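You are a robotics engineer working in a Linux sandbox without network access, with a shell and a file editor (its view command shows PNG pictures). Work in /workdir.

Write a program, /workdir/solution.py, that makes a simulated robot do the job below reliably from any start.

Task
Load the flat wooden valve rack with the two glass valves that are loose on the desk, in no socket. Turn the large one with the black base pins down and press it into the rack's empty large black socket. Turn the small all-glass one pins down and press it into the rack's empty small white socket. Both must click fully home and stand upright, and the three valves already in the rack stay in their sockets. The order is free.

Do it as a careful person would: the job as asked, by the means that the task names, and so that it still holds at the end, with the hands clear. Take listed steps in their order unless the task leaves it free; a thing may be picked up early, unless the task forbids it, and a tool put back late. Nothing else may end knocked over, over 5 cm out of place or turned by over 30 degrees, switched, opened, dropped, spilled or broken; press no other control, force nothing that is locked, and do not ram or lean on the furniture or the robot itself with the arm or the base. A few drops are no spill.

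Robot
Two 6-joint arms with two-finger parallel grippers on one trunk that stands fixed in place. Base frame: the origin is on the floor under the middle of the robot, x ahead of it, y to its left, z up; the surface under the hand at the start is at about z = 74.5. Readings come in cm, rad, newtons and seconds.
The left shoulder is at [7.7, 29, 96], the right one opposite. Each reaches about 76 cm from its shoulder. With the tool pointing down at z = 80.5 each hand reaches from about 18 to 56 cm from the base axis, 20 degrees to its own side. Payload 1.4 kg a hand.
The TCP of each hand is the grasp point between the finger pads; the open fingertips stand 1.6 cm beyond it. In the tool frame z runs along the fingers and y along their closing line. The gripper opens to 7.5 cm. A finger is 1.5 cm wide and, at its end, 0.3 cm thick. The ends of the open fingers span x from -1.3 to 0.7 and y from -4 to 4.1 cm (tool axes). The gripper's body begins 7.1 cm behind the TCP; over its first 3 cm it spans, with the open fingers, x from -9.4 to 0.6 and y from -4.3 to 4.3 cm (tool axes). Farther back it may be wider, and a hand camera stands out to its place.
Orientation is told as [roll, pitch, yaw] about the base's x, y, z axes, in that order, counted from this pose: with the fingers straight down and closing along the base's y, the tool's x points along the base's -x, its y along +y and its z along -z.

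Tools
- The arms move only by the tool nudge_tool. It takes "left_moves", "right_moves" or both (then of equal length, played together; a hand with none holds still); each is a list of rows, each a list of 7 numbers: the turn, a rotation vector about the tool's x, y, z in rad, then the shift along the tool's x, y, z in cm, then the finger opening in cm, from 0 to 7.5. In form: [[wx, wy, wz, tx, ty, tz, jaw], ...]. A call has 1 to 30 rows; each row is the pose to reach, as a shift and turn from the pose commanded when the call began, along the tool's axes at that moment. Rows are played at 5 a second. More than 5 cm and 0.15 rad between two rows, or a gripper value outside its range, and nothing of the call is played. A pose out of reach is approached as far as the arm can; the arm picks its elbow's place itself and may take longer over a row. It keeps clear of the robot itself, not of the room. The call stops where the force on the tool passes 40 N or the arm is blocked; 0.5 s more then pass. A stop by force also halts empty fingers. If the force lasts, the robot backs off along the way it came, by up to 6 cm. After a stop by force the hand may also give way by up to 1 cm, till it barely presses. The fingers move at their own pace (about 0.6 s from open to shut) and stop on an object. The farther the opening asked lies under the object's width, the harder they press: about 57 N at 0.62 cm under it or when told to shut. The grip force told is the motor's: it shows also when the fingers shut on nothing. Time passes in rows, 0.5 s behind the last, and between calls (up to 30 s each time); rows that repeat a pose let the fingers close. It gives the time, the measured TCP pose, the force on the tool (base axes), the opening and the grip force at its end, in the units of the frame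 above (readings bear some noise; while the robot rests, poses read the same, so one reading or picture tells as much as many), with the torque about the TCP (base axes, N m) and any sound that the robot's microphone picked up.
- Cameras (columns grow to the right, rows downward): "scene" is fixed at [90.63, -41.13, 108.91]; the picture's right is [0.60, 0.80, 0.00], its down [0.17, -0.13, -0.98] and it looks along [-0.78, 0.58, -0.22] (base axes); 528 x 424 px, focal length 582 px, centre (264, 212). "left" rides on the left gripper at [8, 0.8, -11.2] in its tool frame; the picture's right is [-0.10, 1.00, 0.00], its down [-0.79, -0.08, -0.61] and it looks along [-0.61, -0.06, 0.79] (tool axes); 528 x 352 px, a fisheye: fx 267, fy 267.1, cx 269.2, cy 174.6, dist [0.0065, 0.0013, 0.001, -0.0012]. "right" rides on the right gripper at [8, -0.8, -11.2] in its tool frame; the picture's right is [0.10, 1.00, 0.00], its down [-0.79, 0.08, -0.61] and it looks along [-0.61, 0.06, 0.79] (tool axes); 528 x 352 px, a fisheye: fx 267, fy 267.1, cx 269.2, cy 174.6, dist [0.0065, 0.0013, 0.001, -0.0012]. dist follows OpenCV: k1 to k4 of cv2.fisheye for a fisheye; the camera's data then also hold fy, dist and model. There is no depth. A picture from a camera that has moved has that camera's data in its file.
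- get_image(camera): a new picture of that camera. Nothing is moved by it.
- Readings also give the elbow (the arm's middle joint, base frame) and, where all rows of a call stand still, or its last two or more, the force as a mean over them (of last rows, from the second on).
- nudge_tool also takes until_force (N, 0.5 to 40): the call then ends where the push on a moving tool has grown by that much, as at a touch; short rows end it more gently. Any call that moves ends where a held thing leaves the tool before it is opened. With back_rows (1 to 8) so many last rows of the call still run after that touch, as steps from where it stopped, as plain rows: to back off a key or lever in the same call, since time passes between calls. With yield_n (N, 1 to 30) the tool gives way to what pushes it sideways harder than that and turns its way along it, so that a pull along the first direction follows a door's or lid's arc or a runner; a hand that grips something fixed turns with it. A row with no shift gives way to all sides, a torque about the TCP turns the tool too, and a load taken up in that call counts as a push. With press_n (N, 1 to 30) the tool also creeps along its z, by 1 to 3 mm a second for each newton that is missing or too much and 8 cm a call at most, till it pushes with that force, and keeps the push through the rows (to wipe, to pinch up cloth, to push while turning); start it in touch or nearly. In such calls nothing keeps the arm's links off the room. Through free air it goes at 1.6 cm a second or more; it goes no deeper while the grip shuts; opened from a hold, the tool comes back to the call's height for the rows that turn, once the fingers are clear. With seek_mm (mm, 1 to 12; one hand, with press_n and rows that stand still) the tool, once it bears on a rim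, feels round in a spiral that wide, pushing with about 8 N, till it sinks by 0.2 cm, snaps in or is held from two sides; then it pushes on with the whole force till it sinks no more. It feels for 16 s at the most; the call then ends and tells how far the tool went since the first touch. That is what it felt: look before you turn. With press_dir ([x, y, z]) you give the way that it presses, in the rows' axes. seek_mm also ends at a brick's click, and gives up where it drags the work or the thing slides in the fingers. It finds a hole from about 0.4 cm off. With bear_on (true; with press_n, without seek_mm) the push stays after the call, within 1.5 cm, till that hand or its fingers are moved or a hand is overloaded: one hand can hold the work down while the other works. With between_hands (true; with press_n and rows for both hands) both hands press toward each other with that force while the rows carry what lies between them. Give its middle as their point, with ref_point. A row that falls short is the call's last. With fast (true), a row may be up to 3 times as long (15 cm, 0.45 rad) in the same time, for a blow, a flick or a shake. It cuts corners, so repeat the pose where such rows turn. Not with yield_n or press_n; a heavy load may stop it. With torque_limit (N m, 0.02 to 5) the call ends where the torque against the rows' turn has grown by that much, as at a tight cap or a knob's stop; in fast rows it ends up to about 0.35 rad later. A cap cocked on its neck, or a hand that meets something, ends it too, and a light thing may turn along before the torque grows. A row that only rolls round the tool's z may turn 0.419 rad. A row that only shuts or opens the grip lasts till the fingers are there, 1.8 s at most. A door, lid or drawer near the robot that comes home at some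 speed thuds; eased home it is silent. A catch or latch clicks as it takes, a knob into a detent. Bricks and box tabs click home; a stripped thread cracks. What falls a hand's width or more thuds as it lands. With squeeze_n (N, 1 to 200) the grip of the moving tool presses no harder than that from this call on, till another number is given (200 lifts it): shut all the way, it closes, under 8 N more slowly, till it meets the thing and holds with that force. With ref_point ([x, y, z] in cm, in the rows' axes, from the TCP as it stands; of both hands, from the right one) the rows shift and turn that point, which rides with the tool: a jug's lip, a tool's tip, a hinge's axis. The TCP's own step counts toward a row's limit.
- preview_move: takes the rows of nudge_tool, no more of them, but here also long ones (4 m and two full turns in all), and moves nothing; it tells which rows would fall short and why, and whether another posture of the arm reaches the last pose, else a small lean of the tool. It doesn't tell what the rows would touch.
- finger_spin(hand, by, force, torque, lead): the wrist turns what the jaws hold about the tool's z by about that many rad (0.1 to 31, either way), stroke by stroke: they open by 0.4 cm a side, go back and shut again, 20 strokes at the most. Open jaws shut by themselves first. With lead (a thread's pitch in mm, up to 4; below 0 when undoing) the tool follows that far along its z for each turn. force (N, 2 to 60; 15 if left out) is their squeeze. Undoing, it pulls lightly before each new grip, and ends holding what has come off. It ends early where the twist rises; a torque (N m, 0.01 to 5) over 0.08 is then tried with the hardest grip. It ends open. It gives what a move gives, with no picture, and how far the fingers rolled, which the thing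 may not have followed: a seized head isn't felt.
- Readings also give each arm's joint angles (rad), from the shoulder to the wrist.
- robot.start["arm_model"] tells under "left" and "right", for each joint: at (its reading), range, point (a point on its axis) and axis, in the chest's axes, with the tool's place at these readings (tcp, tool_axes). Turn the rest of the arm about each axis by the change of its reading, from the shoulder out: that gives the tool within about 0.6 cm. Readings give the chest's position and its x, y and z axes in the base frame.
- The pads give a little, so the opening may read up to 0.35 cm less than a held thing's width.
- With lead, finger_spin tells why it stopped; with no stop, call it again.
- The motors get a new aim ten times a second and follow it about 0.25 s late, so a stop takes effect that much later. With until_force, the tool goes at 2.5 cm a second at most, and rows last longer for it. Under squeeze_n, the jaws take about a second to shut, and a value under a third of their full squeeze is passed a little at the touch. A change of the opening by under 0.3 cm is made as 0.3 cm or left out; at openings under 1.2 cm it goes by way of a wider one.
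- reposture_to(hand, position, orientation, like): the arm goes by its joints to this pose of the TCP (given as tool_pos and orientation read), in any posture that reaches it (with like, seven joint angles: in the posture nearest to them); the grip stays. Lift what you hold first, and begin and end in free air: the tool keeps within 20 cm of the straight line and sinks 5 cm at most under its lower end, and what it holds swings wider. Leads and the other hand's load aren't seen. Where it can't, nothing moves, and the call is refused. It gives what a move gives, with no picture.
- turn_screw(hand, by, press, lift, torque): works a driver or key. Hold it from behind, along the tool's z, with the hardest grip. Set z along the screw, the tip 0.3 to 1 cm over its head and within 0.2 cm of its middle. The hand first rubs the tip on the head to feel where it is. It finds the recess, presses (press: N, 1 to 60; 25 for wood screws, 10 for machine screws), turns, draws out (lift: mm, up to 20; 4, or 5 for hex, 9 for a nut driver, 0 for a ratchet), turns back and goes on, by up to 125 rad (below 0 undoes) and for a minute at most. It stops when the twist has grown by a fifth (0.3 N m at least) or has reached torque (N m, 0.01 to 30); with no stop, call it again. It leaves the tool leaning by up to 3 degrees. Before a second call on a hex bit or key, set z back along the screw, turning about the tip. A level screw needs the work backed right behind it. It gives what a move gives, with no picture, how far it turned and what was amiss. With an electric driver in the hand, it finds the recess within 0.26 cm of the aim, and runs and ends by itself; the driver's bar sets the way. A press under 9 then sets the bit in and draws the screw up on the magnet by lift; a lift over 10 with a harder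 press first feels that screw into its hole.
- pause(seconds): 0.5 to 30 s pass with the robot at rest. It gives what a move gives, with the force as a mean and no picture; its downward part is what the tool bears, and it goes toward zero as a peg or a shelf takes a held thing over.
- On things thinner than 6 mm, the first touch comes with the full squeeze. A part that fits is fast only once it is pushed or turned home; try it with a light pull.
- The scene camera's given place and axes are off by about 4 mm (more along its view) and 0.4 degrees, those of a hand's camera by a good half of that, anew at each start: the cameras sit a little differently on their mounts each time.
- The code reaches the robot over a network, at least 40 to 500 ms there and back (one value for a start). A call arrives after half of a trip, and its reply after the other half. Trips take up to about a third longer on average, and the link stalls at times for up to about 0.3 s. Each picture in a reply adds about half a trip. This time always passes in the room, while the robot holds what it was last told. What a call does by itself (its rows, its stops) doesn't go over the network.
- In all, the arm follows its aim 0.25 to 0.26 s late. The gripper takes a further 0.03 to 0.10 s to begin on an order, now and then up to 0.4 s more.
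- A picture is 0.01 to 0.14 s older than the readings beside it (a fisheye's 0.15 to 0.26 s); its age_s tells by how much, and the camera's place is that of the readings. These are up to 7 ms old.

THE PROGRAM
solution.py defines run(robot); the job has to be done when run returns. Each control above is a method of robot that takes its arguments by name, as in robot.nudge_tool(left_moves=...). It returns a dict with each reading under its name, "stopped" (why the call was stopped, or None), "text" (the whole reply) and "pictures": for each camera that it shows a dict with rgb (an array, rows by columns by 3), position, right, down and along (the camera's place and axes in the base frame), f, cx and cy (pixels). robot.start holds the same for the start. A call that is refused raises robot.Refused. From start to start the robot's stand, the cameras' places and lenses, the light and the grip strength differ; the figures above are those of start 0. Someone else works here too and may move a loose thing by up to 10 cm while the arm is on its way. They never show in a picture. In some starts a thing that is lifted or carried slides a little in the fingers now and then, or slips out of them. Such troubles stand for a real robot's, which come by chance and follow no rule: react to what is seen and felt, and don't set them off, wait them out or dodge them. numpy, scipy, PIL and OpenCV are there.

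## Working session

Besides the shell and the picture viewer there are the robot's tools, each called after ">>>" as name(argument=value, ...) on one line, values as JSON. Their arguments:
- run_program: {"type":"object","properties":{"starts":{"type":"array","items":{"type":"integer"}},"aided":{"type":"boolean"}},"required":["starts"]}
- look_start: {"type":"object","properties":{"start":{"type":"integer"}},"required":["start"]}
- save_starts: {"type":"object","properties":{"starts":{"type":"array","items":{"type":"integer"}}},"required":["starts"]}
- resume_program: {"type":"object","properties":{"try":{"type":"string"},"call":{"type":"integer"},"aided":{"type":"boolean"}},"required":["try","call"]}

Start 0 reads:
clock: 0.0
left_tool_pos: [31.07, 11.98, 98.41]
left_orientation: [-0.012, -0.002, -0.003]
left_wrist_force: [-0.9, 0.3, -0.1]
left_wrist_torque: [0.01, 0.01, -0.01]
left_opening: 7.5
left_gripper_force: 0.0
left_joint angles: [0.545, 0.274, 0.0, 1.496, 1.363, 1.562, 0.541]
left_elbow: [13.8, 25.28, 121.37]
right_tool_pos: [29.42, -15.73, 100.85]
right_orientation: [0.009, 0.0, 0.0]
right_wrist_force: [0.8, -0.4, -0.7]
right_wrist_torque: [-0.02, 0.01, 0.0]
right_opening: 7.5
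right_gripper_force: 0.0
right_joint angles: [0.471, 0.157, 0.0, 1.543, 1.438, 1.564, 0.471]
right_elbow: [11.4, -27.2, 122.11]
chest position: [0.0, -0.0, 95.99]
chest axes: [[1.0, -0.0002, 0.0], [0.0002, 1.0, 0.0], [0.0, 0.0, 1.0]]
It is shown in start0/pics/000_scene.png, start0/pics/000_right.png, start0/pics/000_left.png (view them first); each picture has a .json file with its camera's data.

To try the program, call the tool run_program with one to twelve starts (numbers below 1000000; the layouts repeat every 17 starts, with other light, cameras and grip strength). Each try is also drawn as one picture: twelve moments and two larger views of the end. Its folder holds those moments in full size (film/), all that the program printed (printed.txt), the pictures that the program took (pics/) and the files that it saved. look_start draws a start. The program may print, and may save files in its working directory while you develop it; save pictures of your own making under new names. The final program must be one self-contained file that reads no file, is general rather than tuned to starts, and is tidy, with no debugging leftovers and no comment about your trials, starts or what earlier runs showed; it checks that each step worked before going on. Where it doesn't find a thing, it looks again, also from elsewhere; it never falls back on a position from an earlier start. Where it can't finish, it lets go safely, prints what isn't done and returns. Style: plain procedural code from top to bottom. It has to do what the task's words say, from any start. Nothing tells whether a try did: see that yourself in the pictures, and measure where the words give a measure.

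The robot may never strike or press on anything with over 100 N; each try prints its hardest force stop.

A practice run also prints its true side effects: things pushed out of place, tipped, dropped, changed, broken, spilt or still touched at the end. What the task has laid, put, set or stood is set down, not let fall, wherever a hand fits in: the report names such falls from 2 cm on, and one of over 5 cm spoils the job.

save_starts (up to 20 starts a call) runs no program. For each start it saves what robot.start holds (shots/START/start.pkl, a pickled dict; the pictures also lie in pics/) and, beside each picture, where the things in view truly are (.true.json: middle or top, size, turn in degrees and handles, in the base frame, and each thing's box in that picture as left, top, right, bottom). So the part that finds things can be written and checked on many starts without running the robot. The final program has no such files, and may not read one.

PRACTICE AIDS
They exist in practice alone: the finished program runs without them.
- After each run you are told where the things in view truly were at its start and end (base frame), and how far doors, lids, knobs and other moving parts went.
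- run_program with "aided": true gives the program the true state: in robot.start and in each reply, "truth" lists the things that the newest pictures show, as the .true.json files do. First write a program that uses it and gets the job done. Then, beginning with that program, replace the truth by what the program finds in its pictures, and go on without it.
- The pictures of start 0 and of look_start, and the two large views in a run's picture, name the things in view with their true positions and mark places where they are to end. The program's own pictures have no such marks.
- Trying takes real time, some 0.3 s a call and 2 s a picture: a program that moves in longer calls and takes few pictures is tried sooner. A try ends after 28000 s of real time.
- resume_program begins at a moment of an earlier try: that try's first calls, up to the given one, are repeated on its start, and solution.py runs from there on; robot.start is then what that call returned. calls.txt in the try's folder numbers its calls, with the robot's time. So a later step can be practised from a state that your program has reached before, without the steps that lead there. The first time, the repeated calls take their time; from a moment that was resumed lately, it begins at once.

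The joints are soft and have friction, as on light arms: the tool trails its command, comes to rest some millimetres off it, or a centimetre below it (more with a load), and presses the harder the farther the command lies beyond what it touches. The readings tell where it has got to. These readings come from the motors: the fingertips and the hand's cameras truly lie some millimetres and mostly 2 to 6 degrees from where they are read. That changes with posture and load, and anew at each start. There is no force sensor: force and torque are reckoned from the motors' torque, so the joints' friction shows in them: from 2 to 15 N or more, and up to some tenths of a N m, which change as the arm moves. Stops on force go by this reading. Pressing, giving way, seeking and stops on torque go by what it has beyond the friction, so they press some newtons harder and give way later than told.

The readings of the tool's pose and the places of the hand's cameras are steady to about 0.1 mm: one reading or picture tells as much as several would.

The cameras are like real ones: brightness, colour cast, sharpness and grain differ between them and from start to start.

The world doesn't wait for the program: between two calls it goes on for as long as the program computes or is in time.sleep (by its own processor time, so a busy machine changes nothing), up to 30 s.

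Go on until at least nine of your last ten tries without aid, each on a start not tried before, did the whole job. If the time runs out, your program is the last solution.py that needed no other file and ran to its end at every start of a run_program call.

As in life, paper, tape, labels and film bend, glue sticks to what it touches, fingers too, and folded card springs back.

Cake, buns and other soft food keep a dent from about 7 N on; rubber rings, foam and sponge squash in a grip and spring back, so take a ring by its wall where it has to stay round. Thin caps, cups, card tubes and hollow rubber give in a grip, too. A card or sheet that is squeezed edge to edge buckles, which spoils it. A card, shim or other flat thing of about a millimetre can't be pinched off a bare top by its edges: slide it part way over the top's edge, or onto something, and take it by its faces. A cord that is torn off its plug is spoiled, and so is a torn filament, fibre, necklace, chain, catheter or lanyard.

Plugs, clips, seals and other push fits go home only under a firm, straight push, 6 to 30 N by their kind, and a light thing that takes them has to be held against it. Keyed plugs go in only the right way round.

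```bash
cd /workdir; ls -laR . | head -50; cat start0/pics/*.json; nproc; python3 -V; pip list 2>/dev/null
```

```text
.:
total 16
drwxr-xr-x  4 agent agent 4096 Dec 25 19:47 .
drwxr-xr-x 22 root  root  4096 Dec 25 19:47 ..
drwxr-xr-x  2 agent agent 4096 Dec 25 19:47 pics
drwxr-xr-x  3 agent agent 4096 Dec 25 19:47 start0

./pics:
total 8
drwxr-xr-x 2 agent agent 4096 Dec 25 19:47 .
drwxr-xr-x 4 agent agent 4096 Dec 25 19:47 ..

./start0:
total 12
drwxr-xr-x 3 agent agent 4096 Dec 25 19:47 .
drwxr-xr-x 4 agent agent 4096 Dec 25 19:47 ..
drwxr-xr-x 2 agent agent 4096 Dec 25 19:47 pics

./start0/pics:
total 980
drwxr-xr-x 2 agent agent   4096 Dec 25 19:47 .
drwxr-xr-x 3 agent agent   4096 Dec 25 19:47 ..
-rw-r--r-- 1 agent agent    272 Jan  1  1970 000_left.json
-rw-r--r-- 1 agent agent 309862 Jan  1  1970 000_left.png
-rw-r--r-- 1 agent agent    272 Jan  1  1970 000_right.json
-rw-r--r-- 1 agent agent 298153 Jan  1  1970 000_right.png
-rw-r--r-- 1 agent agent    195 Jan  1  1970 000_scene.json
-rw-r--r-- 1 agent agent 370901 Jan  1  1970 000_scene.png
{"position": [23.04, 12.84, 109.55], "right": [0.1018, 0.9947, -0.0113], "down": [0.785, -0.0733, 0.6152], "along": [0.6111, -0.0714, -0.7883], "f": 267.0, "cx": 269.2, "cy": 174.6, "fy": 267.1, "dist": [0.0065, 0.0013, 0.001, -0.0012], "model": "fisheye", "age_s": 0.245}{"position": [21.49, -16.55, 111.96], "right": [-0.0963, 0.9954, 0.0083], "down": [0.7866, 0.0711, 0.6133], "along": [0.6098, 0.0656, -0.7899], "f": 267.0, "cx": 269.2, "cy": 174.6, "fy": 267.1, "dist": [0.0065, 0.0013, 0.001, -0.0012], "model": "fisheye", "age_s": 0.228}{"position": [90.63, -41.13, 108.91], "right": [0.5969, 0.8024, 0.0], "down": [0.173, -0.1287, -0.9765], "along": [-0.7835, 0.5828, -0.2156], "f": 582.5, "cx": 264.0, "cy": 212.0, "age_s":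 0.042}2
Python 3.13.15
```

View /workdir/start0/pics/000_scene.png

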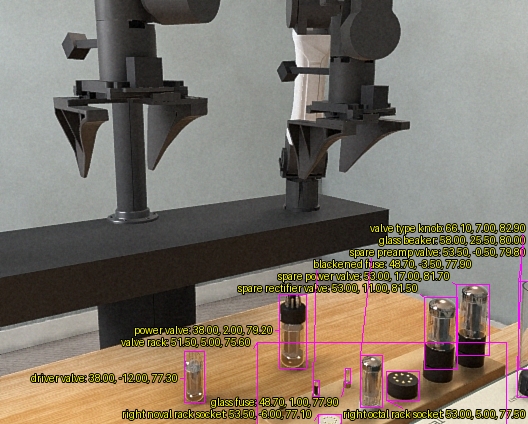

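View /workdir/start0/pics/000_right.png

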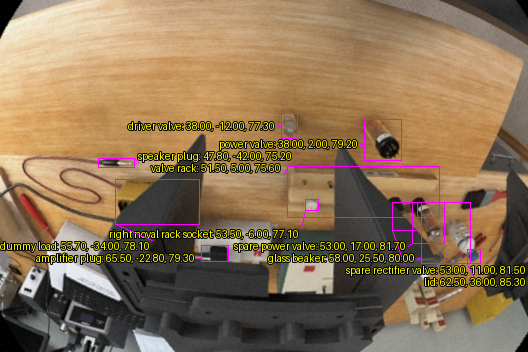

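View /workdir/start0/pics/000_left.png

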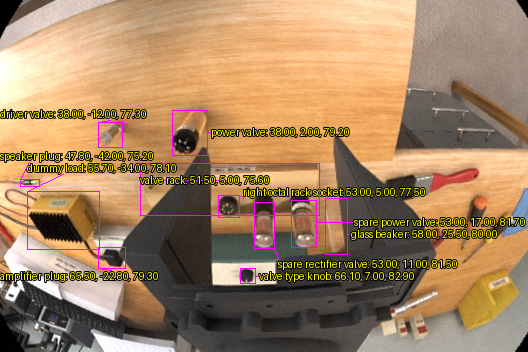

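>>> save_starts(starts=[0,1,2,3,4,5,6,7,8,9,10,11,12,13,14,15,16])

```text
shots/0: start.pkl, pics/000_scene.true.json, pics/000_right.true.json, pics/000_left.true.json
shots/1: start.pkl, pics/000_scene.true.json, pics/000_right.true.json, pics/000_left.true.json
shots/2: start.pkl, pics/000_scene.true.json, pics/000_right.true.json, pics/000_left.true.json
shots/3: start.pkl, pics/000_scene.true.json, pics/000_right.true.json, pics/000_left.true.json
shots/4: start.pkl, pics/000_scene.true.json, pics/000_right.true.json, pics/000_left.true.json
shots/5: start.pkl, pics/000_scene.true.json, pics/000_right.true.json, pics/000_left.true.json
shots/6: start.pkl, pics/000_scene.true.json, pics/000_right.true.json, pics/000_left.true.json
shots/7: start.pkl, pics/000_scene.true.json, pics/000_right.true.json, pics/000_left.true.json
shots/8: start.pkl, pics/000_scene.true.json, pics/000_right.true.json, pics/000_left.true.json
shots/9: start.pkl, pics/000_scene.true.json, pics/000_right.true.json, pics/000_left.true.json
shots/10: start.pkl, pics/000_scene.true.json, pics/000_right.true.json, pics/000_left.true.json
shots/11: start.pkl, pics/000_scene.true.json, pics/000_right.true.json, pics/000_left.true.json
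shots/12: start.pkl, pics/000_scene.true.json, pics/000_right.true.json, pics/000_left.true.json
shots/13: start.pkl, pics/000_scene.true.json, pics/000_right.true.json, pics/000_left.true.json
shots/14: start.pkl, pics/000_scene.true.json, pics/000_right.true.json, pics/000_left.true.json
shots/15: start.pkl, pics/000_scene.true.json, pics/000_right.true.json, pics/000_left.true.json
shots/16: start.pkl, pics/000_scene.true.json, pics/000_right.true.json, pics/000_left.true.json
```

>>> look_start(start=1)

```text
clock: 0.0
left_tool_pos: [28.96, 16.51, 98.34]
left_orientation: [-0.009, 0.0, 0.0]
left_wrist_force: [-0.1, 0.0, -0.4]
left_wrist_torque: [-0.02, 0.0, -0.01]
left_opening: 7.5
left_gripper_force: 0.1
left_joint angles: [0.454, 0.122, 0.0, 1.682, 1.335, 1.562, 0.454]
left_elbow: [10.7, 27.69, 122.22]
right_tool_pos: [31.57, -10.74, 98.43]
right_orientation: [0.014, -0.005, 0.0]
right_wrist_force: [-0.6, -0.3, -0.1]
right_wrist_torque: [-0.01, 0.01, 0.01]
right_opening: 7.5
right_gripper_force: 0.0
right_joint angles: [0.567, 0.314, 0.0, 1.442, 1.374, 1.562, 0.565]
right_elbow: [14.59, -24.5, 121.1]
chest position: [-0.01, -0.0, 96.01]
chest axes: [[1.0, 0.0, 0.0], [0.0, 1.0, 0.0], [0.0, 0.0, 1.0]]
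pictures: runs/002_start1/pics/000_scene.png, runs/002_start1/pics/000_right.png, runs/002_start1/pics/000_left.png
```

```bash
cd /workdir; ls shots/0 shots/0/pics; cat shots/0/pics/000_scene.true.json; echo; cat shots/0/pics/000_left.true.json; echo; python3 -c "
import pickle
d=pickle.load(open('shots/0/start.pkl','rb'))
for k,v in d.items():
    if k!='pictures': print(k,':',v)
for k,v in d['pictures'].items(): print(k,{a:b for a,b in v.items() if a!='rgb'})
"; python3 -c "import cv2,scipy,numpy,PIL;print(cv2.__version__,scipy.__version__,numpy.__version__)"; python3 -c "import matplotlib"; python3 -c "import torch"; python3 -c "import sklearn"; python3 -c "import mujoco"; free -g; which gcc g++ cc
```

```text
shots/0:
pics
start.pkl

shots/0/pics:
000_left.json
000_left.png
000_left.true.json
000_right.json
000_right.png
000_right.true.json
000_scene.json
000_scene.png
000_scene.true.json
{"time_s": 0.0, "things": [{"name": "right octal rack socket", "centre": [53.0, 5.0, 77.5], "size": [3.3, 3.3, 1.6], "yaw": -90.0, "tilt": 0, "foot_top_z": [76.7, 78.3], "box": [386, 371, 419, 400]}, {"name": "right noval rack socket", "centre": [53.5, -6.0, 77.1], "size": [2.2, 2.2, 0.9], "yaw": -90.0, "tilt": 0, "foot_top_z": [76.7, 77.6], "box": [318, 414, 341, 424]}, {"name": "power valve", "centre": [38.0, 2.0, 79.2], "size": [3.2, 3.2, 9.4], "yaw": -90.0, "tilt": 180, "foot_top_z": [74.5, 83.9], "box": [279, 294, 306, 368]}, {"name": "driver valve", "centre": [38.0, -12.0, 77.3], "size": [2.1, 2.1, 5.6], "yaw": -90.0, "tilt": 180, "foot_top_z": [74.5, 80.1], "box": [184, 351, 204, 402]}, {"name": "spare rectifier valve", "centre": [53.0, 11.0, 81.5], "size": [3.2, 3.2, 9.0], "yaw": -90.0, "tilt": 0, "foot_top_z": [77.0, 86.0], "box": [424, 297, 457, 369]}, {"name": "spare power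 valve", "centre": [53.0, 17.0, 81.7], "size": [3.2, 3.2, 9.4], "yaw": -90.0, "tilt": 0, "foot_top_z": [77.0, 86.4], "box": [456, 284, 489, 355]}, {"name": "glass fuse", "centre": [48.7, 1.0, 77.9], "size": [0.5, 0.5, 2.0], "yaw": -90.0, "tilt": 0, "foot_top_z": [76.9, 78.9], "box": [345, 368, 350, 383]}, {"name": "blackened fuse", "centre": [48.7, -3.5, 77.9], "size": [0.5, 0.5, 2.0], "yaw": -90.0, "tilt": 0, "foot_top_z": [76.9, 78.9], "box": [313, 380, 319, 396]}, {"name": "valve rack", "centre": [51.5, 5.0, 75.6], "size": [30.0, 9.0, 2.2], "yaw": -90.0, "tilt": 0, "foot_top_z": [74.5, 76.7], "box": [257, 342, 506, 424]}, {"name": "spare preamp valve", "centre": [53.5, -0.5, 79.8], "size": [2.1, 2.1, 5.6], "yaw": -90.0, "tilt": 0, "foot_top_z": [76.9, 82.6], "box": [360, 355, 382, 407]}, {"name": "glass beaker", "centre": [58.0, 25.5, 80.0], "size": [7.2, 7.0, 11.0], "yaw": -90.0, "tilt": 0, "foot_top_z": [74.5, 85.5], "box": [518, 281, 528, 369]}, {"name": "valve type knob", "centre": [66.1, 7.0, 82.9], "handles": [[66.1, 7.0, 83.1]], "moves": "turns", "axis": [0.0, 0.0, -1.0], "pivot": [66.1, 7.0, 82.0], "now": -0.0, "shut_open": [-50.0, 100.0], "box": [517, 369, 528, 397]}, {"name": "dummy load", "centre": [55.7, -34.0, 78.1], "size": [14.0, 8.5, 7.2], "yaw": -90.0, "tilt": 0, "foot_top_z": [74.5, 81.7]}, {"name": "lid", "centre": [62.5, 36.0, 85.3], "size": [2.6, 2.6, 1.6], "yaw": -80.0, "tilt": 0, "foot_top_z": [84.5, 86.1]}, {"name": "speaker plug", "centre": [47.8, -42.0, 75.2], "size": [1.3, 1.3, 7.0], "yaw": -177.0, "tilt": 90, "foot_top_z": [74.5, 75.8]}, {"name": "amplifier plug", "centre": [65.5, -22.8, 79.3], "size": [3.6, 4.0, 4.3], "yaw": -90.0, "tilt": 0, "foot_top_z": [77.2, 81.5]}]}
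{"time_s": 0.0, "things": [{"name": "right octal rack socket", "centre": [53.0, 5.0, 77.5], "size": [3.3, 3.3, 1.6], "yaw": -90.0, "tilt": 0, "foot_top_z": [76.7, 78.3], "box": [218, 195, 239, 217]}, {"name": "right noval rack socket", "centre": [53.5, -6.0, 77.1], "size": [2.2, 2.2, 0.9], "yaw": -90.0, "tilt": 0, "foot_top_z": [76.7, 77.6]}, {"name": "power valve", "centre": [38.0, 2.0, 79.2], "size": [3.2, 3.2, 9.4], "yaw": -90.0, "tilt": 180, "foot_top_z": [74.5, 83.9], "box": [172, 110, 207, 155]}, {"name": "driver valve", "centre": [38.0, -12.0, 77.3], "size": [2.1, 2.1, 5.6], "yaw": -90.0, "tilt": 180, "foot_top_z": [74.5, 80.1], "box": [98, 122, 122, 147]}, {"name": "spare rectifier valve", "centre": [53.0, 11.0, 81.5], "size": [3.2, 3.2, 9.0], "yaw": -90.0, "tilt": 0, "foot_top_z": [77.0, 86.0], "box": [254, 202, 274, 248]}, {"name": "spare power valve", "centre": [53.0, 17.0, 81.7], "size": [3.2, 3.2, 9.4], "yaw": -90.0, "tilt": 0, "foot_top_z": [77.0, 86.4], "box": [291, 200, 316, 247]}, {"name": "glass fuse", "centre": [48.7, 1.0, 77.9], "size": [0.5, 0.5, 2.0], "yaw": -90.0, "tilt": 0, "foot_top_z": [76.9, 78.9]}, {"name": "blackened fuse", "centre": [48.7, -3.5, 77.9], "size": [0.5, 0.5, 2.0], "yaw": -90.0, "tilt": 0, "foot_top_z": [76.9, 78.9]}, {"name": "valve rack", "centre": [51.5, 5.0, 75.6], "size": [30.0, 9.0, 2.2], "yaw": -90.0, "tilt": 0, "foot_top_z": [74.5, 76.7], "box": [140, 163, 319, 215]}, {"name": "spare preamp valve", "centre": [53.5, -0.5, 79.8], "size": [2.1, 2.1, 5.6], "yaw": -90.0, "tilt": 0, "foot_top_z": [76.9, 82.6]}, {"name": "glass beaker", "centre": [58.0, 25.5, 80.0], "size": [7.2, 7.0, 11.0], "yaw": -90.0, "tilt": 0, "foot_top_z": [74.5, 85.5], "box": [325, 198, 347, 254]}, {"name": "valve type knob", "centre": [66.1, 7.0, 82.9],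 "handles": [[66.1, 7.0, 83.1]], "moves": "turns", "axis": [0.0, 0.0, -1.0], "pivot": [66.1, 7.0, 82.0], "now": -0.0, "shut_open": [-50.0, 100.0], "box": [240, 268, 255, 283]}, {"name": "dummy load", "centre": [55.7, -34.0, 78.1], "size": [14.0, 8.5, 7.2], "yaw": -90.0, "tilt": 0, "foot_top_z": [74.5, 81.7], "box": [27, 191, 99, 249]}, {"name": "lid", "centre": [62.5, 36.0, 85.3], "size": [2.6, 2.6, 1.6], "yaw": -80.0, "tilt": 0, "foot_top_z": [84.5, 86.1]}, {"name": "speaker plug", "centre": [47.8, -42.0, 75.2], "size": [1.3, 1.3, 7.0], "yaw": -177.0, "tilt": 90, "foot_top_z": [74.5, 75.8], "box": [20, 179, 39, 186]}, {"name": "amplifier plug", "centre": [65.5, -22.8, 79.3], "size": [3.6, 4.0, 4.3], "yaw": -90.0, "tilt": 0, "foot_top_z": [77.2, 81.5], "box": [98, 247, 125, 268]}]}
stopped : None
text : clock: 0.0
left_tool_pos: [31.07, 11.98, 98.41]
left_orientation: [-0.012, -0.002, -0.003]
left_wrist_force: [-0.9, 0.3, -0.1]
left_wrist_torque: [0.01, 0.01, -0.01]
left_opening: 7.5
left_gripper_force: 0.0
left_joint angles: [0.545, 0.274, 0.0, 1.496, 1.363, 1.562, 0.541]
left_elbow: [13.8, 25.28, 121.37]
right_tool_pos: [29.42, -15.73, 100.85]
right_orientation: [0.009, 0.0, 0.0]
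right_wrist_force: [0.8, -0.4, -0.7]
right_wrist_torque: [-0.02, 0.01, 0.0]
right_opening: 7.5
right_gripper_force: 0.0
right_joint angles: [0.471, 0.157, 0.0, 1.543, 1.438, 1.564, 0.471]
right_elbow: [11.4, -27.2, 122.11]
chest position: [0.0, -0.0, 95.99]
chest axes: [[1.0, -0.0002, 0.0], [0.0002, 1.0, 0.0], [0.0, 0.0, 1.0]]
clock : 0.0
left_tool_pos : [31.07, 11.98, 98.41]
left_orientation : [-0.012, -0.002, -0.003]
left_wrist_force : [-0.9, 0.3, -0.1]
left_wrist_torque : [0.01, 0.01, -0.01]
left_opening : 7.5
left_gripper_force : 0.0
left_joint angles : [0.545, 0.274, 0.0, 1.496, 1.363, 1.562, 0.541]
left_elbow : [13.8, 25.28, 121.37]
right_tool_pos : [29.42, -15.73, 100.85]
right_orientation : [0.009, 0.0, 0.0]
right_wrist_force : [0.8, -0.4, -0.7]
right_wrist_torque : [-0.02, 0.01, 0.0]
right_opening : 7.5
right_gripper_force : 0.0
right_joint angles : [0.471, 0.157, 0.0, 1.543, 1.438, 1.564, 0.471]
right_elbow : [11.4, -27.2, 122.11]
chest position : [0.0, -0.0, 95.99]
chest axes : [[1.0, -0.0002, 0.0], [0.0002, 1.0, 0.0], [0.0, 0.0, 1.0]]
arm_model : {'left': {'at': [0.54454, 0.27367, 0.0, 1.49627, 1.36328, 1.56207, 0.5414], 'range': [[-2.58309, 3.01942], [-1.53589, 2.05949], [0.0, 0.0], [0.03491, 3.05433], [-1.53589, 1.53589], [0.03491, 3.10669], [-2.05949, 2.05949]], 'point': [[6.0, 30.0, -4.09], [7.71, 28.96, 0.0], [7.71, 28.96, 0.0], [13.81, 25.26, 25.42], [35.37, 12.21, 26.45], [38.8, 10.13, 19.08], [35.43, 12.14, 15.52]], 'axis': [[0.0, 0.0, -1.0], [0.5181, 0.8553, 0.0], [0.0, 0.0, 0.0], [0.5181, 0.8553, 0.0], [0.5181, 0.8553, 0.0], [0.8553, -0.5181, 0.0083], [-0.0026, 0.0117, 0.9999]], 'slides': [False, False, False, False, False, False, False], 'tcp': [31.07, 12.0, 2.41], 'tool_axes': [[-1.0, 0.0033, -0.0026], [0.0033, 0.9999, -0.0117], [0.0026, -0.0117,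 -0.9999]]}, 'right': {'at': [0.47054, 0.15638, 0.0, 1.54322, 1.4378, 1.56347, 0.47089], 'range': [[-2.58309, 3.01942], [-1.53589, 2.05949], [0.0, 0.0], [0.03491, 3.05433], [-1.53589, 1.53589], [0.03491, 3.10669], [-2.05949, 2.05949]], 'point': [[6.0, -30.0, -4.09], [7.78, -29.09, 0.0], [7.78, -29.09, 0.0], [11.45, -27.23, 26.08], [33.79, -15.86, 28.88], [37.34, -14.06, 21.5], [33.82, -15.82, 17.95]], 'axis': [[0.0, 0.0, 1.0], [-0.4534, 0.8913, 0.0], [0.0, 0.0, 0.0], [-0.4534, 0.8913, 0.0], [-0.4534, 0.8913, 0.0], [-0.8913, -0.4534, -0.0041], [0.0003, 0.0084, -1.0]], 'slides': [False, False, False, False, False, False, False], 'tcp': [29.43, -15.71, 4.85], 'tool_axes': [[-1.0, 0.0003, -0.0003], [0.0003, 1.0, 0.0083], [0.0003, 0.0084, -1.0]]}}
scene {'position': array([ 90.63, -41.13, 108.91]), 'right': array([0.5969, 0.8024, 0.    ]), 'down': array([ 0.173 , -0.1287, -0.9765]), 'along': array([-0.7835,  0.5828, -0.2156]), 'f': 582.5, 'cx': 264.0, 'cy': 212.0, 'age_s': 0.042}
right {'position': array([ 21.49, -16.55, 111.96]), 'right': array([-0.0963,  0.9954,  0.0083]), 'down': array([0.7866, 0.0711, 0.6133]), 'along': array([ 0.6098,  0.0656, -0.7899]), 'f': 267.0, 'cx': 269.2, 'cy': 174.6, 'fy': 267.1, 'dist': array([ 0.0065,  0.0013,  0.001 , -0.0012]), 'model': 'fisheye', 'age_s': 0.228}
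left {'position': array([ 23.04,  12.84, 109.55]), 'right': array([ 0.1018,  0.9947, -0.0113]), 'down': array([ 0.785 , -0.0733,  0.6152]), 'along': array([ 0.6111, -0.0714, -0.7883]), 'f': 267.0, 'cx': 269.2, 'cy': 174.6, 'fy': 267.1, 'dist': array([ 0.0065,  0.0013,  0.001 , -0.0012]), 'model': 'fisheye', 'age_s': 0.245}
4.12.0 1.16.1 2.3.5
               total        used        free      shared  buff/cache   available
Mem:               3           0           3           0           0           3
Swap:              0           0           0Traceback (most recent call last):
  File "<string>", line 1, in <module>
    import matplotlib
ModuleNotFoundError: No module named 'matplotlib'
Traceback (most recent call last):
  File "<string>", line 1, in <module>
    import torch
ModuleNotFoundError: No module named 'torch'
Traceback (most recent call last):
  File "<string>", line 1, in <module>
    import sklearn
ModuleNotFoundError: No module named 'sklearn'
which: no gcc in (/usr/local/sbin:/usr/local/bin:/usr/sbin:/usr/bin:/sbin:/bin)
which: no g++ in (/usr/local/sbin:/usr/local/bin:/usr/sbin:/usr/bin:/sbin:/bin)
which: no cc in (/usr/local/sbin:/usr/local/bin:/usr/sbin:/usr/bin:/sbin:/bin)
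```

```bash
cd /workdir; cat > show_truth.py <<'E'
import json,pickle,sys,glob,os
for s in sorted(int(os.path.basename(p)) for p in glob.glob('shots/*')):
    T={}
    for c in ['scene','left','right']:
        for t in json.load(open(f'shots/{s}/pics/000_{c}.true.json'))['things']: T[t['name']]=t
    d=pickle.load(open(f'shots/{s}/start.pkl','rb'))
    print('==',s,d['left_tool_pos'],d['right_tool_pos'],d['chest position'],d['pictures']['scene']['position'],d['pictures']['scene']['along'],d['pictures']['scene']['f'],d['pictures']['left']['f'])
    for n,t in T.items():
        if 'valve' in n and 'knob' not in n or 'socket' in n or 'beaker' in n or 'fuse' in n: print('   ',n,t['centre'],t.get('size'),t.get('yaw'),t.get('tilt'),t.get('foot_top_z'))
    print('   other:',[(n,t['centre']) for n,t in T.items() if not('valve' in n or 'socket' in n or 'beaker' in n or 'fuse' in n)])
E
python3 show_truth.py
```

```text
== 0 [31.07, 11.98, 98.41] [29.42, -15.73, 100.85] [0.0, -0.0, 95.99] [ 90.63 -41.13 108.91] [-0.7835  0.5828 -0.2156] 582.5 267.0
    right octal rack socket [53.0, 5.0, 77.5] [3.3, 3.3, 1.6] -90.0 0 [76.7, 78.3]
    right noval rack socket [53.5, -6.0, 77.1] [2.2, 2.2, 0.9] -90.0 0 [76.7, 77.6]
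    power valve [38.0, 2.0, 79.2] [3.2, 3.2, 9.4] -90.0 180 [74.5, 83.9]
    driver valve [38.0, -12.0, 77.3] [2.1, 2.1, 5.6] -90.0 180 [74.5, 80.1]
    spare rectifier valve [53.0, 11.0, 81.5] [3.2, 3.2, 9.0] -90.0 0 [77.0, 86.0]
    spare power valve [53.0, 17.0, 81.7] [3.2, 3.2, 9.4] -90.0 0 [77.0, 86.4]
    glass fuse [48.7, 1.0, 77.9] [0.5, 0.5, 2.0] -90.0 0 [76.9, 78.9]
    blackened fuse [48.7, -3.5, 77.9] [0.5, 0.5, 2.0] -90.0 0 [76.9, 78.9]
    valve rack [51.5, 5.0, 75.6] [30.0, 9.0, 2.2] -90.0 0 [74.5, 76.7]
    spare preamp valve [53.5, -0.5, 79.8] [2.1, 2.1, 5.6] -90.0 0 [76.9, 82.6]
    glass beaker [58.0, 25.5, 80.0] [7.2, 7.0, 11.0] -90.0 0 [74.5, 85.5]
   other: [('dummy load', [55.7, -34.0, 78.1]), ('lid', [62.5, 36.0, 85.3]), ('speaker plug', [47.8, -42.0, 75.2]), ('amplifier plug', [65.5, -22.8, 79.3])]
== 1 [28.96, 16.51, 98.34] [31.57, -10.74, 98.43] [-0.01, -0.0, 96.01] [110.83  73.93 119.03] [-0.7154 -0.6509 -0.2539] 582.5 267.0
    right octal rack socket [53.0, 15.0, 77.5] [3.3, 3.3, 1.6] -90.0 0 [76.7, 78.3]
    right noval rack socket [53.5, 4.0, 77.1] [2.2, 2.2, 0.9] -90.0 0 [76.7, 77.6]
    power valve [38.0, 12.0, 79.2] [3.2, 3.2, 9.4] -90.0 180 [74.5, 83.9]
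    driver valve [38.0, -2.0, 77.3] [2.1, 2.1, 5.6] -90.0 180 [74.5, 80.1]
    spare rectifier valve [53.0, 21.0, 81.5] [3.2, 3.2, 9.0] -90.0 0 [77.0, 86.0]
    spare power valve [53.0, 27.0, 81.7] [3.2, 3.2, 9.4] -90.0 0 [77.0, 86.4]
    spare preamp valve [53.5, 9.5, 79.8] [2.1, 2.1, 5.6] -90.0 0 [76.9, 82.6]
    valve rack [51.5, 15.0, 75.6] [30.0, 9.0, 2.2] -90.0 0 [74.5, 76.7]
    glass beaker [58.0, 35.5, 80.0] [7.2, 7.0, 11.0] -90.0 0 [74.5, 85.5]
    valve tester switch [66.4, 25.0, 82.3] None None None None
   other: [('dummy load', [55.8, -24.0, 78.1]), ('speaker plug', [47.8, -32.0, 75.2]), ('amplifier plug', [65.5, -12.8, 79.3]), ('bench outlet switch', [65.9, -5.0, 78.4]), ('test button', [66.7, 5.5, 82.2])]
== 2 [30.56, 13.05, 100.4] [25.99, -7.8, 100.45] [-0.0, -0.0, 95.98] [102.82  -3.95 108.96] [-0.9692  0.1087 -0.2212] 582.5 267.0
    right octal rack socket [53.0, 10.0, 77.5] [3.3, 3.3, 1.6] -90.0 0 [76.7, 78.3]
    right noval rack socket [53.5, -1.0, 77.1] [2.2, 2.2, 0.9] -90.0 0 [76.7, 77.6]
    power valve [38.0, 7.0, 79.2] [3.2, 3.2, 9.4] -90.0 180 [74.5, 83.9]
    driver valve [38.0, -7.0, 77.3] [2.1, 2.1, 5.6] -90.0 180 [74.5, 80.1]
    spare rectifier valve [53.0, 16.0, 81.5] [3.2, 3.2, 9.0] -90.0 0 [77.0, 86.0]
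    spare power valve [53.0, 22.0, 81.7] [3.2, 3.2, 9.4] -90.0 0 [77.0, 86.4]
    blackened fuse [48.7, 1.5, 77.9] [0.5, 0.5, 2.0] -90.0 0 [76.9, 78.9]
    spare preamp valve [53.5, 4.5, 79.8] [2.1, 2.1, 5.6] -90.0 0 [76.9, 82.6]
    valve rack [51.5, 10.0, 75.6] [30.0, 9.0, 2.2] -90.0 0 [74.5, 76.7]
    glass beaker [58.0, 30.5, 80.0] [7.2, 7.0, 11.0] -90.0 0 [74.5, 85.5]
    valve tester switch [66.4, 20.0, 82.3] None None None None
   other: [('test button', [66.7, 0.5, 82.2]), ('dummy load', [55.7, -29.0, 78.1])]
== 3 [24.56, 11.6, 102.6] [29.67, -14.99, 101.99] [0.02, -0.01, 95.99] [ 91.6   29.47 121.98] [-0.7929 -0.4372 -0.4245] 582.5 267.0
    right octal rack socket [53.0, 5.0, 77.5] [3.3, 3.3, 1.6] -90.0 0 [76.7, 78.3]
    right noval rack socket [53.5, -6.0, 77.1] [2.2, 2.2, 0.9] -90.0 0 [76.7, 77.6]
    driver valve [38.0, -12.0, 77.3] [2.1, 2.1, 5.6] -90.0 180 [74.5, 80.1]
    power valve [38.0, 2.0, 79.2] [3.2, 3.2, 9.4] -90.0 180 [74.5, 83.9]
    glass fuse [48.7, 1.0, 77.9] [0.5, 0.5, 2.0] -90.0 0 [76.9, 78.9]
    spare rectifier valve [53.0, 11.0, 81.5] [3.2, 3.2, 9.0] -90.0 0 [77.0, 86.0]
    spare preamp valve [53.5, -0.5, 79.8] [2.1, 2.1, 5.6] -90.0 0 [76.9, 82.6]
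    spare power valve [53.0, 17.0, 81.7] [3.2, 3.2, 9.4] -90.0 0 [77.0, 86.4]
    valve rack [51.5, 5.0, 75.6] [30.0, 9.0, 2.2] -90.0 0 [74.5, 76.7]
    glass beaker [58.0, 25.5, 80.0] [7.2, 7.0, 11.0] -90.0 0 [74.5, 85.5]
   other: [('dummy load', [55.7, -34.0, 78.1]), ('amplifier plug', [65.5, -22.8, 79.3]), ('speaker plug', [47.8, -42.0, 75.2]), ('test button', [66.7, -4.5, 82.2]), ('bench outlet switch', [65.9, -15.0, 78.4])]
== 4 [32.3, 23.16, 98.4] [26.78, -4.46, 100.65] [-0.0, 0.01, 95.99] [ 89.75 -22.88 126.02] [-0.7705  0.4237 -0.4762] 582.5 267.0
    right octal rack socket [53.0, 15.0, 77.5] [3.3, 3.3, 1.6] -90.0 0 [76.7, 78.3]
    right noval rack socket [53.5, 4.0, 77.1] [2.2, 2.2, 0.9] -90.0 0 [76.7, 77.6]
    power valve [38.0, 12.0, 79.2] [3.2, 3.2, 9.4] -90.0 180 [74.5, 83.9]
    driver valve [38.0, -2.0, 77.3] [2.1, 2.1, 5.6] -90.0 180 [74.5, 80.1]
    spare power valve [53.0, 27.0, 81.7] [3.2, 3.2, 9.4] -90.0 0 [77.0, 86.4]
    spare rectifier valve [53.0, 21.0, 81.5] [3.2, 3.2, 9.0] -90.0 0 [77.0, 86.0]
    glass fuse [48.7, 11.0, 77.9] [0.5, 0.5, 2.0] -90.0 0 [76.9, 78.9]
    valve rack [51.5, 15.0, 75.6] [30.0, 9.0, 2.2] -90.0 0 [74.5, 76.7]
    blackened fuse [48.7, 6.5, 77.9] [0.5, 0.5, 2.0] -90.0 0 [76.9, 78.9]
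    spare preamp valve [53.5, 9.5, 79.8] [2.1, 2.1, 5.6] -90.0 0 [76.9, 82.6]
    glass beaker [58.0, 35.5, 80.0] [7.2, 7.0, 11.0] -90.0 0 [74.5, 85.5]
   other: [('lid', [62.5, 46.0, 85.3]), ('dummy load', [55.8, -24.0, 78.1]), ('test button', [66.7, 5.5, 82.2]), ('alcohol bottle', [62.5, 46.0, 80.1])]
== 5 [30.26, 14.14, 98.39] [31.26, -11.56, 98.44] [-0.01, -0.01, 96.02] [ 98.44 -12.1  122.58] [-0.8822  0.2022 -0.4253] 582.5 267.0
    right octal rack socket [53.0, 10.0, 77.5] [3.3, 3.3, 1.6] -90.0 0 [76.7, 78.3]
    right noval rack socket [53.5, -1.0, 77.1] [2.2, 2.2, 0.9] -90.0 0 [76.7, 77.6]
    power valve [38.0, 7.0, 79.2] [3.2, 3.2, 9.4] -90.0 180 [74.5, 83.9]
    driver valve [38.0, -7.0, 77.3] [2.1, 2.1, 5.6] -90.0 180 [74.5, 80.1]
    spare rectifier valve [53.0, 16.0, 81.5] [3.2, 3.2, 9.0] -90.0 0 [77.0, 86.0]
    spare power valve [53.0, 22.0, 81.7] [3.2, 3.2, 9.4] -90.0 0 [77.0, 86.4]
    blackened fuse [48.7, 1.5, 77.9] [0.5, 0.5, 2.0] -90.0 0 [76.9, 78.9]
    spare preamp valve [53.5, 4.5, 79.8] [2.1, 2.1, 5.6] -90.0 0 [76.9, 82.6]
    valve rack [51.5, 10.0, 75.6] [30.0, 9.0, 2.2] -90.0 0 [74.5, 76.7]
    glass beaker [58.0, 30.5, 80.0] [7.2, 7.0, 11.0] -90.0 0 [74.5, 85.5]
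   other: [('dummy load', [55.7, -29.0, 78.1]), ('speaker plug', [47.8, -37.0, 75.2]), ('amplifier plug', [65.5, -17.8, 79.3]), ('bench outlet switch', [65.9, -10.0, 78.4]), ('test button', [66.7, 0.5, 82.2]), ('lid', [62.5, 41.0, 85.3])]
== 6 [25.48, 9.59, 101.94] [33.24, -20.73, 98.36] [0.01, 0.01, 95.98] [ 98.6    2.14 125.72] [-0.877  -0.093  -0.4714] 582.5 267.0
    right octal rack socket [53.0, 5.0, 77.5] [3.3, 3.3, 1.6] -90.0 0 [76.7, 78.3]
    right noval rack socket [53.5, -6.0, 77.1] [2.2, 2.2, 0.9] -90.0 0 [76.7, 77.6]
    driver valve [38.0, -12.0, 77.3] [2.1, 2.1, 5.6] -90.0 180 [74.5, 80.1]
    power valve [38.0, 2.0, 79.2] [3.2, 3.2, 9.4] -90.0 180 [74.5, 83.9]
    blackened fuse [48.7, -3.5, 77.9] [0.5, 0.5, 2.0] -90.0 0 [76.9, 78.9]
    glass fuse [48.7, 1.0, 77.9] [0.5, 0.5, 2.0] -90.0 0 [76.9, 78.9]
    spare rectifier valve [53.0, 11.0, 81.5] [3.2, 3.2, 9.0] -90.0 0 [77.0, 86.0]
    spare preamp valve [53.5, -0.5, 79.8] [2.1, 2.1, 5.6] -90.0 0 [76.9, 82.6]
    spare power valve [53.0, 17.0, 81.7] [3.2, 3.2, 9.4] -90.0 0 [77.0, 86.4]
    valve rack [51.5, 5.0, 75.6] [30.0, 9.0, 2.2] -90.0 0 [74.5, 76.7]
    glass beaker [58.0, 25.5, 80.0] [7.2, 7.0, 11.0] -90.0 0 [74.5, 85.5]
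   other: [('dummy load', [55.7, -34.0, 78.1]), ('speaker plug', [47.8, -42.0, 75.2]), ('amplifier plug', [65.5, -22.8, 79.3]), ('bench outlet switch', [65.9, -15.0, 78.4]), ('test button', [66.7, -4.5, 82.2])]
== 7 [23.41, 49.2, 98.22] [31.76, -10.54, 98.41] [-0.01, -0.01, 95.98] [ 89.16  70.83 112.64] [-0.744  -0.6298 -0.2231] 529.9 267.0
    right octal rack socket [53.0, 15.0, 77.5] [3.3, 3.3, 1.6] -90.0 0 [76.7, 78.3]
    right noval rack socket [53.5, 4.0, 77.1] [2.2, 2.2, 0.9] -90.0 0 [76.7, 77.6]
    driver valve [38.0, -2.0, 77.3] [2.1, 2.1, 5.6] -90.0 180 [74.5, 80.1]
    power valve [38.0, 12.0, 79.2] [3.2, 3.2, 9.4] -90.0 180 [74.5, 83.9]
    blackened fuse [48.7, 6.5, 77.9] [0.5, 0.5, 2.0] -90.0 0 [76.9, 78.9]
    spare preamp valve [53.5, 9.5, 79.8] [2.1, 2.1, 5.6] -90.0 0 [76.9, 82.6]
    valve rack [51.5, 15.0, 75.6] [30.0, 9.0, 2.2] -90.0 0 [74.5, 76.7]
    spare power valve [53.0, 27.0, 81.7] [3.2, 3.2, 9.4] -90.0 0 [77.0, 86.4]
    glass beaker [58.0, 35.5, 80.0] [7.2, 7.0, 11.0] -90.0 0 [74.5, 85.5]
   other: [('dummy load', [55.7, -24.0, 78.1]), ('speaker plug', [47.8, -32.0, 75.2]), ('paint brush', [52.0, 54.0, 75.3]), ('amplifier plug', [65.5, -12.8, 79.3]), ('bench outlet switch', [65.9, -5.0, 78.4]), ('lid', [62.5, 46.0, 85.3]), ('test button', [66.7, 5.5, 82.2])]
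== 8 [25.3, 47.01, 101.19] [26.29, -7.44, 98.36] [-0.02, 0.01, 96.01] [104.29  43.7  124.31] [-0.8724 -0.3103 -0.3776] 548.0 267.0
    right octal rack socket [53.0, 10.0, 77.5] [3.3, 3.3, 1.6] -90.0 0 [76.7, 78.3]
    right noval rack socket [53.5, -1.0, 77.1] [2.2, 2.2, 0.9] -90.0 0 [76.7, 77.6]
    driver valve [38.0, -7.0, 77.3] [2.1, 2.1, 5.6] -90.0 180 [74.5, 80.1]
    power valve [38.0, 7.0, 79.2] [3.2, 3.2, 9.4] -90.0 180 [74.5, 83.9]
    glass fuse [48.7, 6.0, 77.9] [0.5, 0.5, 2.0] -90.0 0 [76.9, 78.9]
    spare preamp valve [53.5, 4.5, 79.8] [2.1, 2.1, 5.6] -90.0 0 [76.9, 82.6]
    valve rack [51.5, 10.0, 75.6] [30.0, 9.0, 2.2] -90.0 0 [74.5, 76.7]
    spare rectifier valve [53.0, 16.0, 81.5] [3.2, 3.2, 9.0] -90.0 0 [77.0, 86.0]
    spare power valve [53.0, 22.0, 81.7] [3.2, 3.2, 9.4] -90.0 0 [77.0, 86.4]
    glass beaker [58.0, 30.5, 80.0] [7.2, 7.0, 11.0] -90.0 0 [74.5, 85.5]
   other: [('paint brush', [52.0, 49.0, 75.3]), ('lid', [62.5, 41.0, 85.3]), ('dummy load', [55.8, -29.0, 78.1]), ('speaker plug', [47.8, -37.0, 75.2]), ('alcohol bottle', [62.5, 41.0, 80.1]), ('amplifier plug', [65.5, -17.8, 79.3])]
== 9 [31.39, 11.84, 98.33] [33.63, -20.58, 98.35] [0.0, -0.01, 96.01] [ 94.2  -32.14 122.43] [-0.8145  0.4082 -0.4122] 582.5 267.0
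    right octal rack socket [53.0, 5.0, 77.5] [3.3, 3.3, 1.6] -90.0 0 [76.7, 78.3]
    right noval rack socket [53.5, -6.0, 77.1] [2.2, 2.2, 0.9] -90.0 0 [76.7, 77.6]
    power valve [38.0, 2.0, 79.2] [3.2, 3.2, 9.4] -90.0 180 [74.5, 83.9]
    driver valve [38.0, -12.0, 77.3] [2.1, 2.1, 5.6] -90.0 180 [74.5, 80.1]
    spare rectifier valve [53.0, 11.0, 81.5] [3.2, 3.2, 9.0] -90.0 0 [77.0, 86.0]
    spare power valve [53.0, 17.0, 81.7] [3.2, 3.2, 9.4] -90.0 0 [77.0, 86.4]
    glass fuse [48.7, 1.0, 77.9] [0.5, 0.5, 2.0] -90.0 0 [76.9, 78.9]
    blackened fuse [48.7, -3.5, 77.9] [0.5, 0.5, 2.0] -90.0 0 [76.9, 78.9]
    valve rack [51.5, 5.0, 75.6] [30.0, 9.0, 2.2] -90.0 0 [74.5, 76.7]
    spare preamp valve [53.5, -0.5, 79.8] [2.1, 2.1, 5.6] -90.0 0 [76.9, 82.6]
    glass beaker [58.0, 25.5, 80.0] [7.2, 7.0, 11.0] -90.0 0 [74.5, 85.5]
   other: [('dummy load', [55.7, -34.0, 78.1]), ('speaker plug', [47.8, -42.0, 75.2]), ('amplifier plug', [65.5, -22.8, 79.3]), ('bench outlet switch', [65.9, -15.0, 78.4])]
== 10 [23.46, 49.21, 98.01] [31.48, -10.88, 98.37] [0.0, -0.0, 96.01] [108.3   24.48 117.52] [-0.9471 -0.0706 -0.3132] 572.4 267.0
    right octal rack socket [53.0, 15.0, 77.5] [3.3, 3.3, 1.6] -90.0 0 [76.7, 78.3]
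    right noval rack socket [53.5, 4.0, 77.1] [2.2, 2.2, 0.9] -90.0 0 [76.7, 77.6]
    driver valve [38.0, -2.0, 77.3] [2.1, 2.1, 5.6] -90.0 180 [74.5, 80.1]
    power valve [38.0, 12.0, 79.2] [3.2, 3.2, 9.4] -90.0 180 [74.5, 83.9]
    blackened fuse [48.7, 6.5, 77.9] [0.5, 0.5, 2.0] -90.0 0 [76.9, 78.9]
    glass fuse [48.7, 11.0, 77.9] [0.5, 0.5, 2.0] -90.0 0 [76.9, 78.9]
    spare preamp valve [53.5, 9.5, 79.8] [2.1, 2.1, 5.6] -90.0 0 [76.9, 82.6]
    valve rack [51.5, 15.0, 75.6] [30.0, 9.0, 2.2] -90.0 0 [74.5, 76.7]
    spare power valve [53.0, 27.0, 81.7] [3.2, 3.2, 9.4] -90.0 0 [77.0, 86.4]
   other: [('dummy load', [55.8, -24.0, 78.1]), ('speaker plug', [47.8, -32.0, 75.2]), ('paint brush', [52.0, 54.0, 75.3]), ('amplifier plug', [65.5, -12.8, 79.3]), ('bench outlet switch', [65.9, -5.0, 78.4]), ('lid', [62.5, 46.0, 85.3]), ('test button', [66.7, 5.5, 82.2])]
== 11 [25.31, 47.05, 103.0] [30.03, -14.27, 100.98] [0.0, 0.0, 96.0] [106.81  23.2  120.57] [-0.931  -0.0783 -0.3565] 554.6 267.0
    right octal rack socket [53.0, 10.0, 77.5] [3.3, 3.3, 1.6] -90.0 0 [76.7, 78.3]
    right noval rack socket [53.5, -1.0, 77.1] [2.2, 2.2, 0.9] -90.0 0 [76.7, 77.6]
    driver valve [38.0, -7.0, 77.3] [2.1, 2.1, 5.6] -90.0 180 [74.5, 80.1]
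    power valve [38.0, 7.0, 79.2] [3.2, 3.2, 9.4] -90.0 180 [74.5, 83.9]
    blackened fuse [48.7, 1.5, 77.9] [0.5, 0.5, 2.0] -90.0 0 [76.9, 78.9]
    glass fuse [48.7, 6.0, 77.9] [0.5, 0.5, 2.0] -90.0 0 [76.9, 78.9]
    spare preamp valve [53.5, 4.5, 79.8] [2.1, 2.1, 5.6] -90.0 0 [76.9, 82.6]
    valve rack [51.5, 10.0, 75.6] [30.0, 9.0, 2.2] -90.0 0 [74.5, 76.7]
    spare rectifier valve [53.0, 16.0, 81.5] [3.2, 3.2, 9.0] -90.0 0 [77.0, 86.0]
    spare power valve [53.0, 22.0, 81.7] [3.2, 3.2, 9.4] -90.0 0 [77.0, 86.4]
   other: [('dummy load', [55.7, -29.0, 78.1]), ('paint brush', [52.0, 49.0, 75.3]), ('speaker plug', [47.8, -37.0, 75.2]), ('amplifier plug', [65.5, -17.8, 79.3]), ('lid', [62.5, 41.0, 85.3]), ('bench outlet switch', [65.9, -10.0, 78.4])]
== 12 [23.4, 49.23, 98.2] [26.64, -5.13, 101.52] [-0.02, 0.0, 95.98] [105.8   48.48 116.7 ] [-0.9006 -0.3309 -0.2819] 578.1 267.0
    right octal rack socket [53.0, 15.0, 77.5] [3.3, 3.3, 1.6] -90.0 0 [76.7, 78.3]
    right noval rack socket [53.5, 4.0, 77.1] [2.2, 2.2, 0.9] -90.0 0 [76.7, 77.6]
    driver valve [38.0, -2.0, 77.3] [2.1, 2.1, 5.6] -90.0 180 [74.5, 80.1]
    power valve [38.0, 12.0, 79.2] [3.2, 3.2, 9.4] -90.0 180 [74.5, 83.9]
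    glass fuse [48.7, 11.0, 77.9] [0.5, 0.5, 2.0] -90.0 0 [76.9, 78.9]
    spare preamp valve [53.5, 9.5, 79.8] [2.1, 2.1, 5.6] -90.0 0 [76.9, 82.6]
    spare power valve [53.0, 27.0, 81.7] [3.2, 3.2, 9.4] -90.0 0 [77.0, 86.4]
    valve rack [51.5, 15.0, 75.6] [30.0, 9.0, 2.2] -90.0 0 [74.5, 76.7]
    glass beaker [58.0, 35.5, 80.0] [7.2, 7.0, 11.0] -90.0 0 [74.5, 85.5]
    spare rectifier valve [53.0, 21.0, 81.5] [3.2, 3.2, 9.0] -90.0 0 [77.0, 86.0]
   other: [('paint brush', [52.0, 54.0, 75.3]), ('lid', [62.5, 46.0, 85.3]), ('dummy load', [55.8, -24.0, 78.1]), ('alcohol bottle', [62.5, 46.0, 80.1]), ('speaker plug', [47.8, -32.0, 75.2])]
== 13 [28.95, 16.78, 100.83] [26.33, -7.3, 98.32] [-0.0, 0.01, 95.97] [101.12  13.66 114.9 ] [-0.9409 -0.1287 -0.3133] 582.5 267.0
    right octal rack socket [53.0, 10.0, 77.5] [3.3, 3.3, 1.6] -90.0 0 [76.7, 78.3]
    right noval rack socket [53.5, -1.0, 77.1] [2.2, 2.2, 0.9] -90.0 0 [76.7, 77.6]
    driver valve [38.0, -7.0, 77.3] [2.1, 2.1, 5.6] -90.0 180 [74.5, 80.1]
    power valve [38.0, 7.0, 79.2] [3.2, 3.2, 9.4] -90.0 180 [74.5, 83.9]
    spare rectifier valve [53.0, 16.0, 81.5] [3.2, 3.2, 9.0] -90.0 0 [77.0, 86.0]
    spare power valve [53.0, 22.0, 81.7] [3.2, 3.2, 9.4] -90.0 0 [77.0, 86.4]
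    blackened fuse [48.7, 1.5, 77.9] [0.5, 0.5, 2.0] -90.0 0 [76.9, 78.9]
    glass fuse [48.7, 6.0, 77.9] [0.5, 0.5, 2.0] -90.0 0 [76.9, 78.9]
    valve rack [51.5, 10.0, 75.6] [30.0, 9.0, 2.2] -90.0 0 [74.5, 76.7]
    spare preamp valve [53.5, 4.5, 79.8] [2.1, 2.1, 5.6] -90.0 0 [76.9, 82.6]
    glass beaker [58.0, 30.5, 80.0] [7.2, 7.0, 11.0] -90.0 0 [74.5, 85.5]
   other: [('dummy load', [55.8, -29.0, 78.1]), ('lid', [62.5, 41.0, 85.3]), ('test button', [66.7, 0.5, 82.2]), ('bench outlet switch', [65.9, -10.0, 78.4])]
== 14 [30.44, 13.49, 98.4] [26.36, -7.26, 98.31] [0.0, -0.0, 96.0] [113.5  -54.14 135.9 ] [-0.7447  0.5313 -0.4039] 582.5 267.0
    right octal rack socket [53.0, 10.0, 77.5] [3.3, 3.3, 1.6] -90.0 0 [76.7, 78.3]
    right noval rack socket [53.5, -1.0, 77.1] [2.2, 2.2, 0.9] -90.0 0 [76.7, 77.6]
    power valve [38.0, 7.0, 79.2] [3.2, 3.2, 9.4] -90.0 180 [74.5, 83.9]
    driver valve [38.0, -7.0, 77.3] [2.1, 2.1, 5.6] -90.0 180 [74.5, 80.1]
    spare rectifier valve [53.0, 16.0, 81.5] [3.2, 3.2, 9.0] -90.0 0 [77.0, 86.0]
    spare power valve [53.0, 22.0, 81.7] [3.2, 3.2, 9.4] -90.0 0 [77.0, 86.4]
    spare preamp valve [53.5, 4.5, 79.8] [2.1, 2.1, 5.6] -90.0 0 [76.9, 82.6]
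    valve rack [51.5, 10.0, 75.6] [30.0, 9.0, 2.2] -90.0 0 [74.5, 76.7]
    glass beaker [58.0, 30.5, 80.0] [7.2, 7.0, 11.0] -90.0 0 [74.5, 85.5]
    valve tester switch [66.4, 20.0, 82.3] None None None None
   other: [('dummy load', [55.8, -29.0, 78.1]), ('test button', [66.7, 0.5, 82.2]), ('speaker plug', [47.8, -37.0, 75.2]), ('lid', [62.5, 41.0, 85.3]), ('amplifier plug', [65.5, -17.8, 79.3])]
== 15 [25.22, 47.08, 98.09] [31.57, -10.22, 98.4] [-0.0, -0.0, 96.02] [105.06  37.   124.06] [-0.8906 -0.2414 -0.3855] 565.4 267.0
    right octal rack socket [53.0, 10.0, 77.5] [3.3, 3.3, 1.6] -90.0 0 [76.7, 78.3]
    right noval rack socket [53.5, -1.0, 77.1] [2.2, 2.2, 0.9] -90.0 0 [76.7, 77.6]
    driver valve [38.0, -7.0, 77.3] [2.1, 2.1, 5.6] -90.0 180 [74.5, 80.1]
    power valve [38.0, 7.0, 79.2] [3.2, 3.2, 9.4] -90.0 180 [74.5, 83.9]
    glass fuse [48.7, 6.0, 77.9] [0.5, 0.5, 2.0] -90.0 0 [76.9, 78.9]
    spare preamp valve [53.5, 4.5, 79.8] [2.1, 2.1, 5.6] -90.0 0 [76.9, 82.6]
    valve rack [51.5, 10.0, 75.6] [30.0, 9.0, 2.2] -90.0 0 [74.5, 76.7]
    spare rectifier valve [53.0, 16.0, 81.5] [3.2, 3.2, 9.0] -90.0 0 [77.0, 86.0]
    spare power valve [53.0, 22.0, 81.7] [3.2, 3.2, 9.4] -90.0 0 [77.0, 86.4]
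   other: [('paint brush', [52.0, 49.0, 75.3]), ('dummy load', [55.7, -29.0, 78.1]), ('amplifier plug', [65.5, -17.8, 79.3]), ('lid', [62.5, 41.0, 85.3]), ('bench outlet switch', [65.9, -10.0, 78.4]), ('test button', [66.7, 0.5, 82.2]), ('speaker plug', [47.8, -37.0, 75.2])]
== 16 [29.57, 15.23, 98.38] [30.09, -14.2, 98.32] [-0.01, -0.01, 96.01] [101.47 -14.75 111.95] [-0.9367  0.2307 -0.2632] 582.5 267.0
    right octal rack socket [53.0, 10.0, 77.5] [3.3, 3.3, 1.6] -90.0 0 [76.7, 78.3]
    right noval rack socket [53.5, -1.0, 77.1] [2.2, 2.2, 0.9] -90.0 0 [76.7, 77.6]
    power valve [38.0, 7.0, 79.2] [3.2, 3.2, 9.4] -90.0 180 [74.5, 83.9]
    driver valve [38.0, -7.0, 77.3] [2.1, 2.1, 5.6] -90.0 180 [74.5, 80.1]
    spare rectifier valve [53.0, 16.0, 81.5] [3.2, 3.2, 9.0] -90.0 0 [77.0, 86.0]
    spare power valve [53.0, 22.0, 81.7] [3.2, 3.2, 9.4] -90.0 0 [77.0, 86.4]
    blackened fuse [48.7, 1.5, 77.9] [0.5, 0.5, 2.0] -90.0 0 [76.9, 78.9]
    valve rack [51.5, 10.0, 75.6] [30.0, 9.0, 2.2] -90.0 0 [74.5, 76.7]
    spare preamp valve [53.5, 4.5, 79.8] [2.1, 2.1, 5.6] -90.0 0 [76.9, 82.6]
    glass beaker [58.0, 30.5, 80.0] [7.2, 7.0, 11.0] -90.0 0 [74.5, 85.5]
   other: [('dummy load', [55.7, -29.0, 78.1]), ('speaker plug', [47.8, -37.0, 75.2]), ('amplifier plug', [65.5, -17.8, 79.3]), ('bench outlet switch', [65.9, -10.0, 78.4]), ('test button', [66.7, 0.5, 82.2])]
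```

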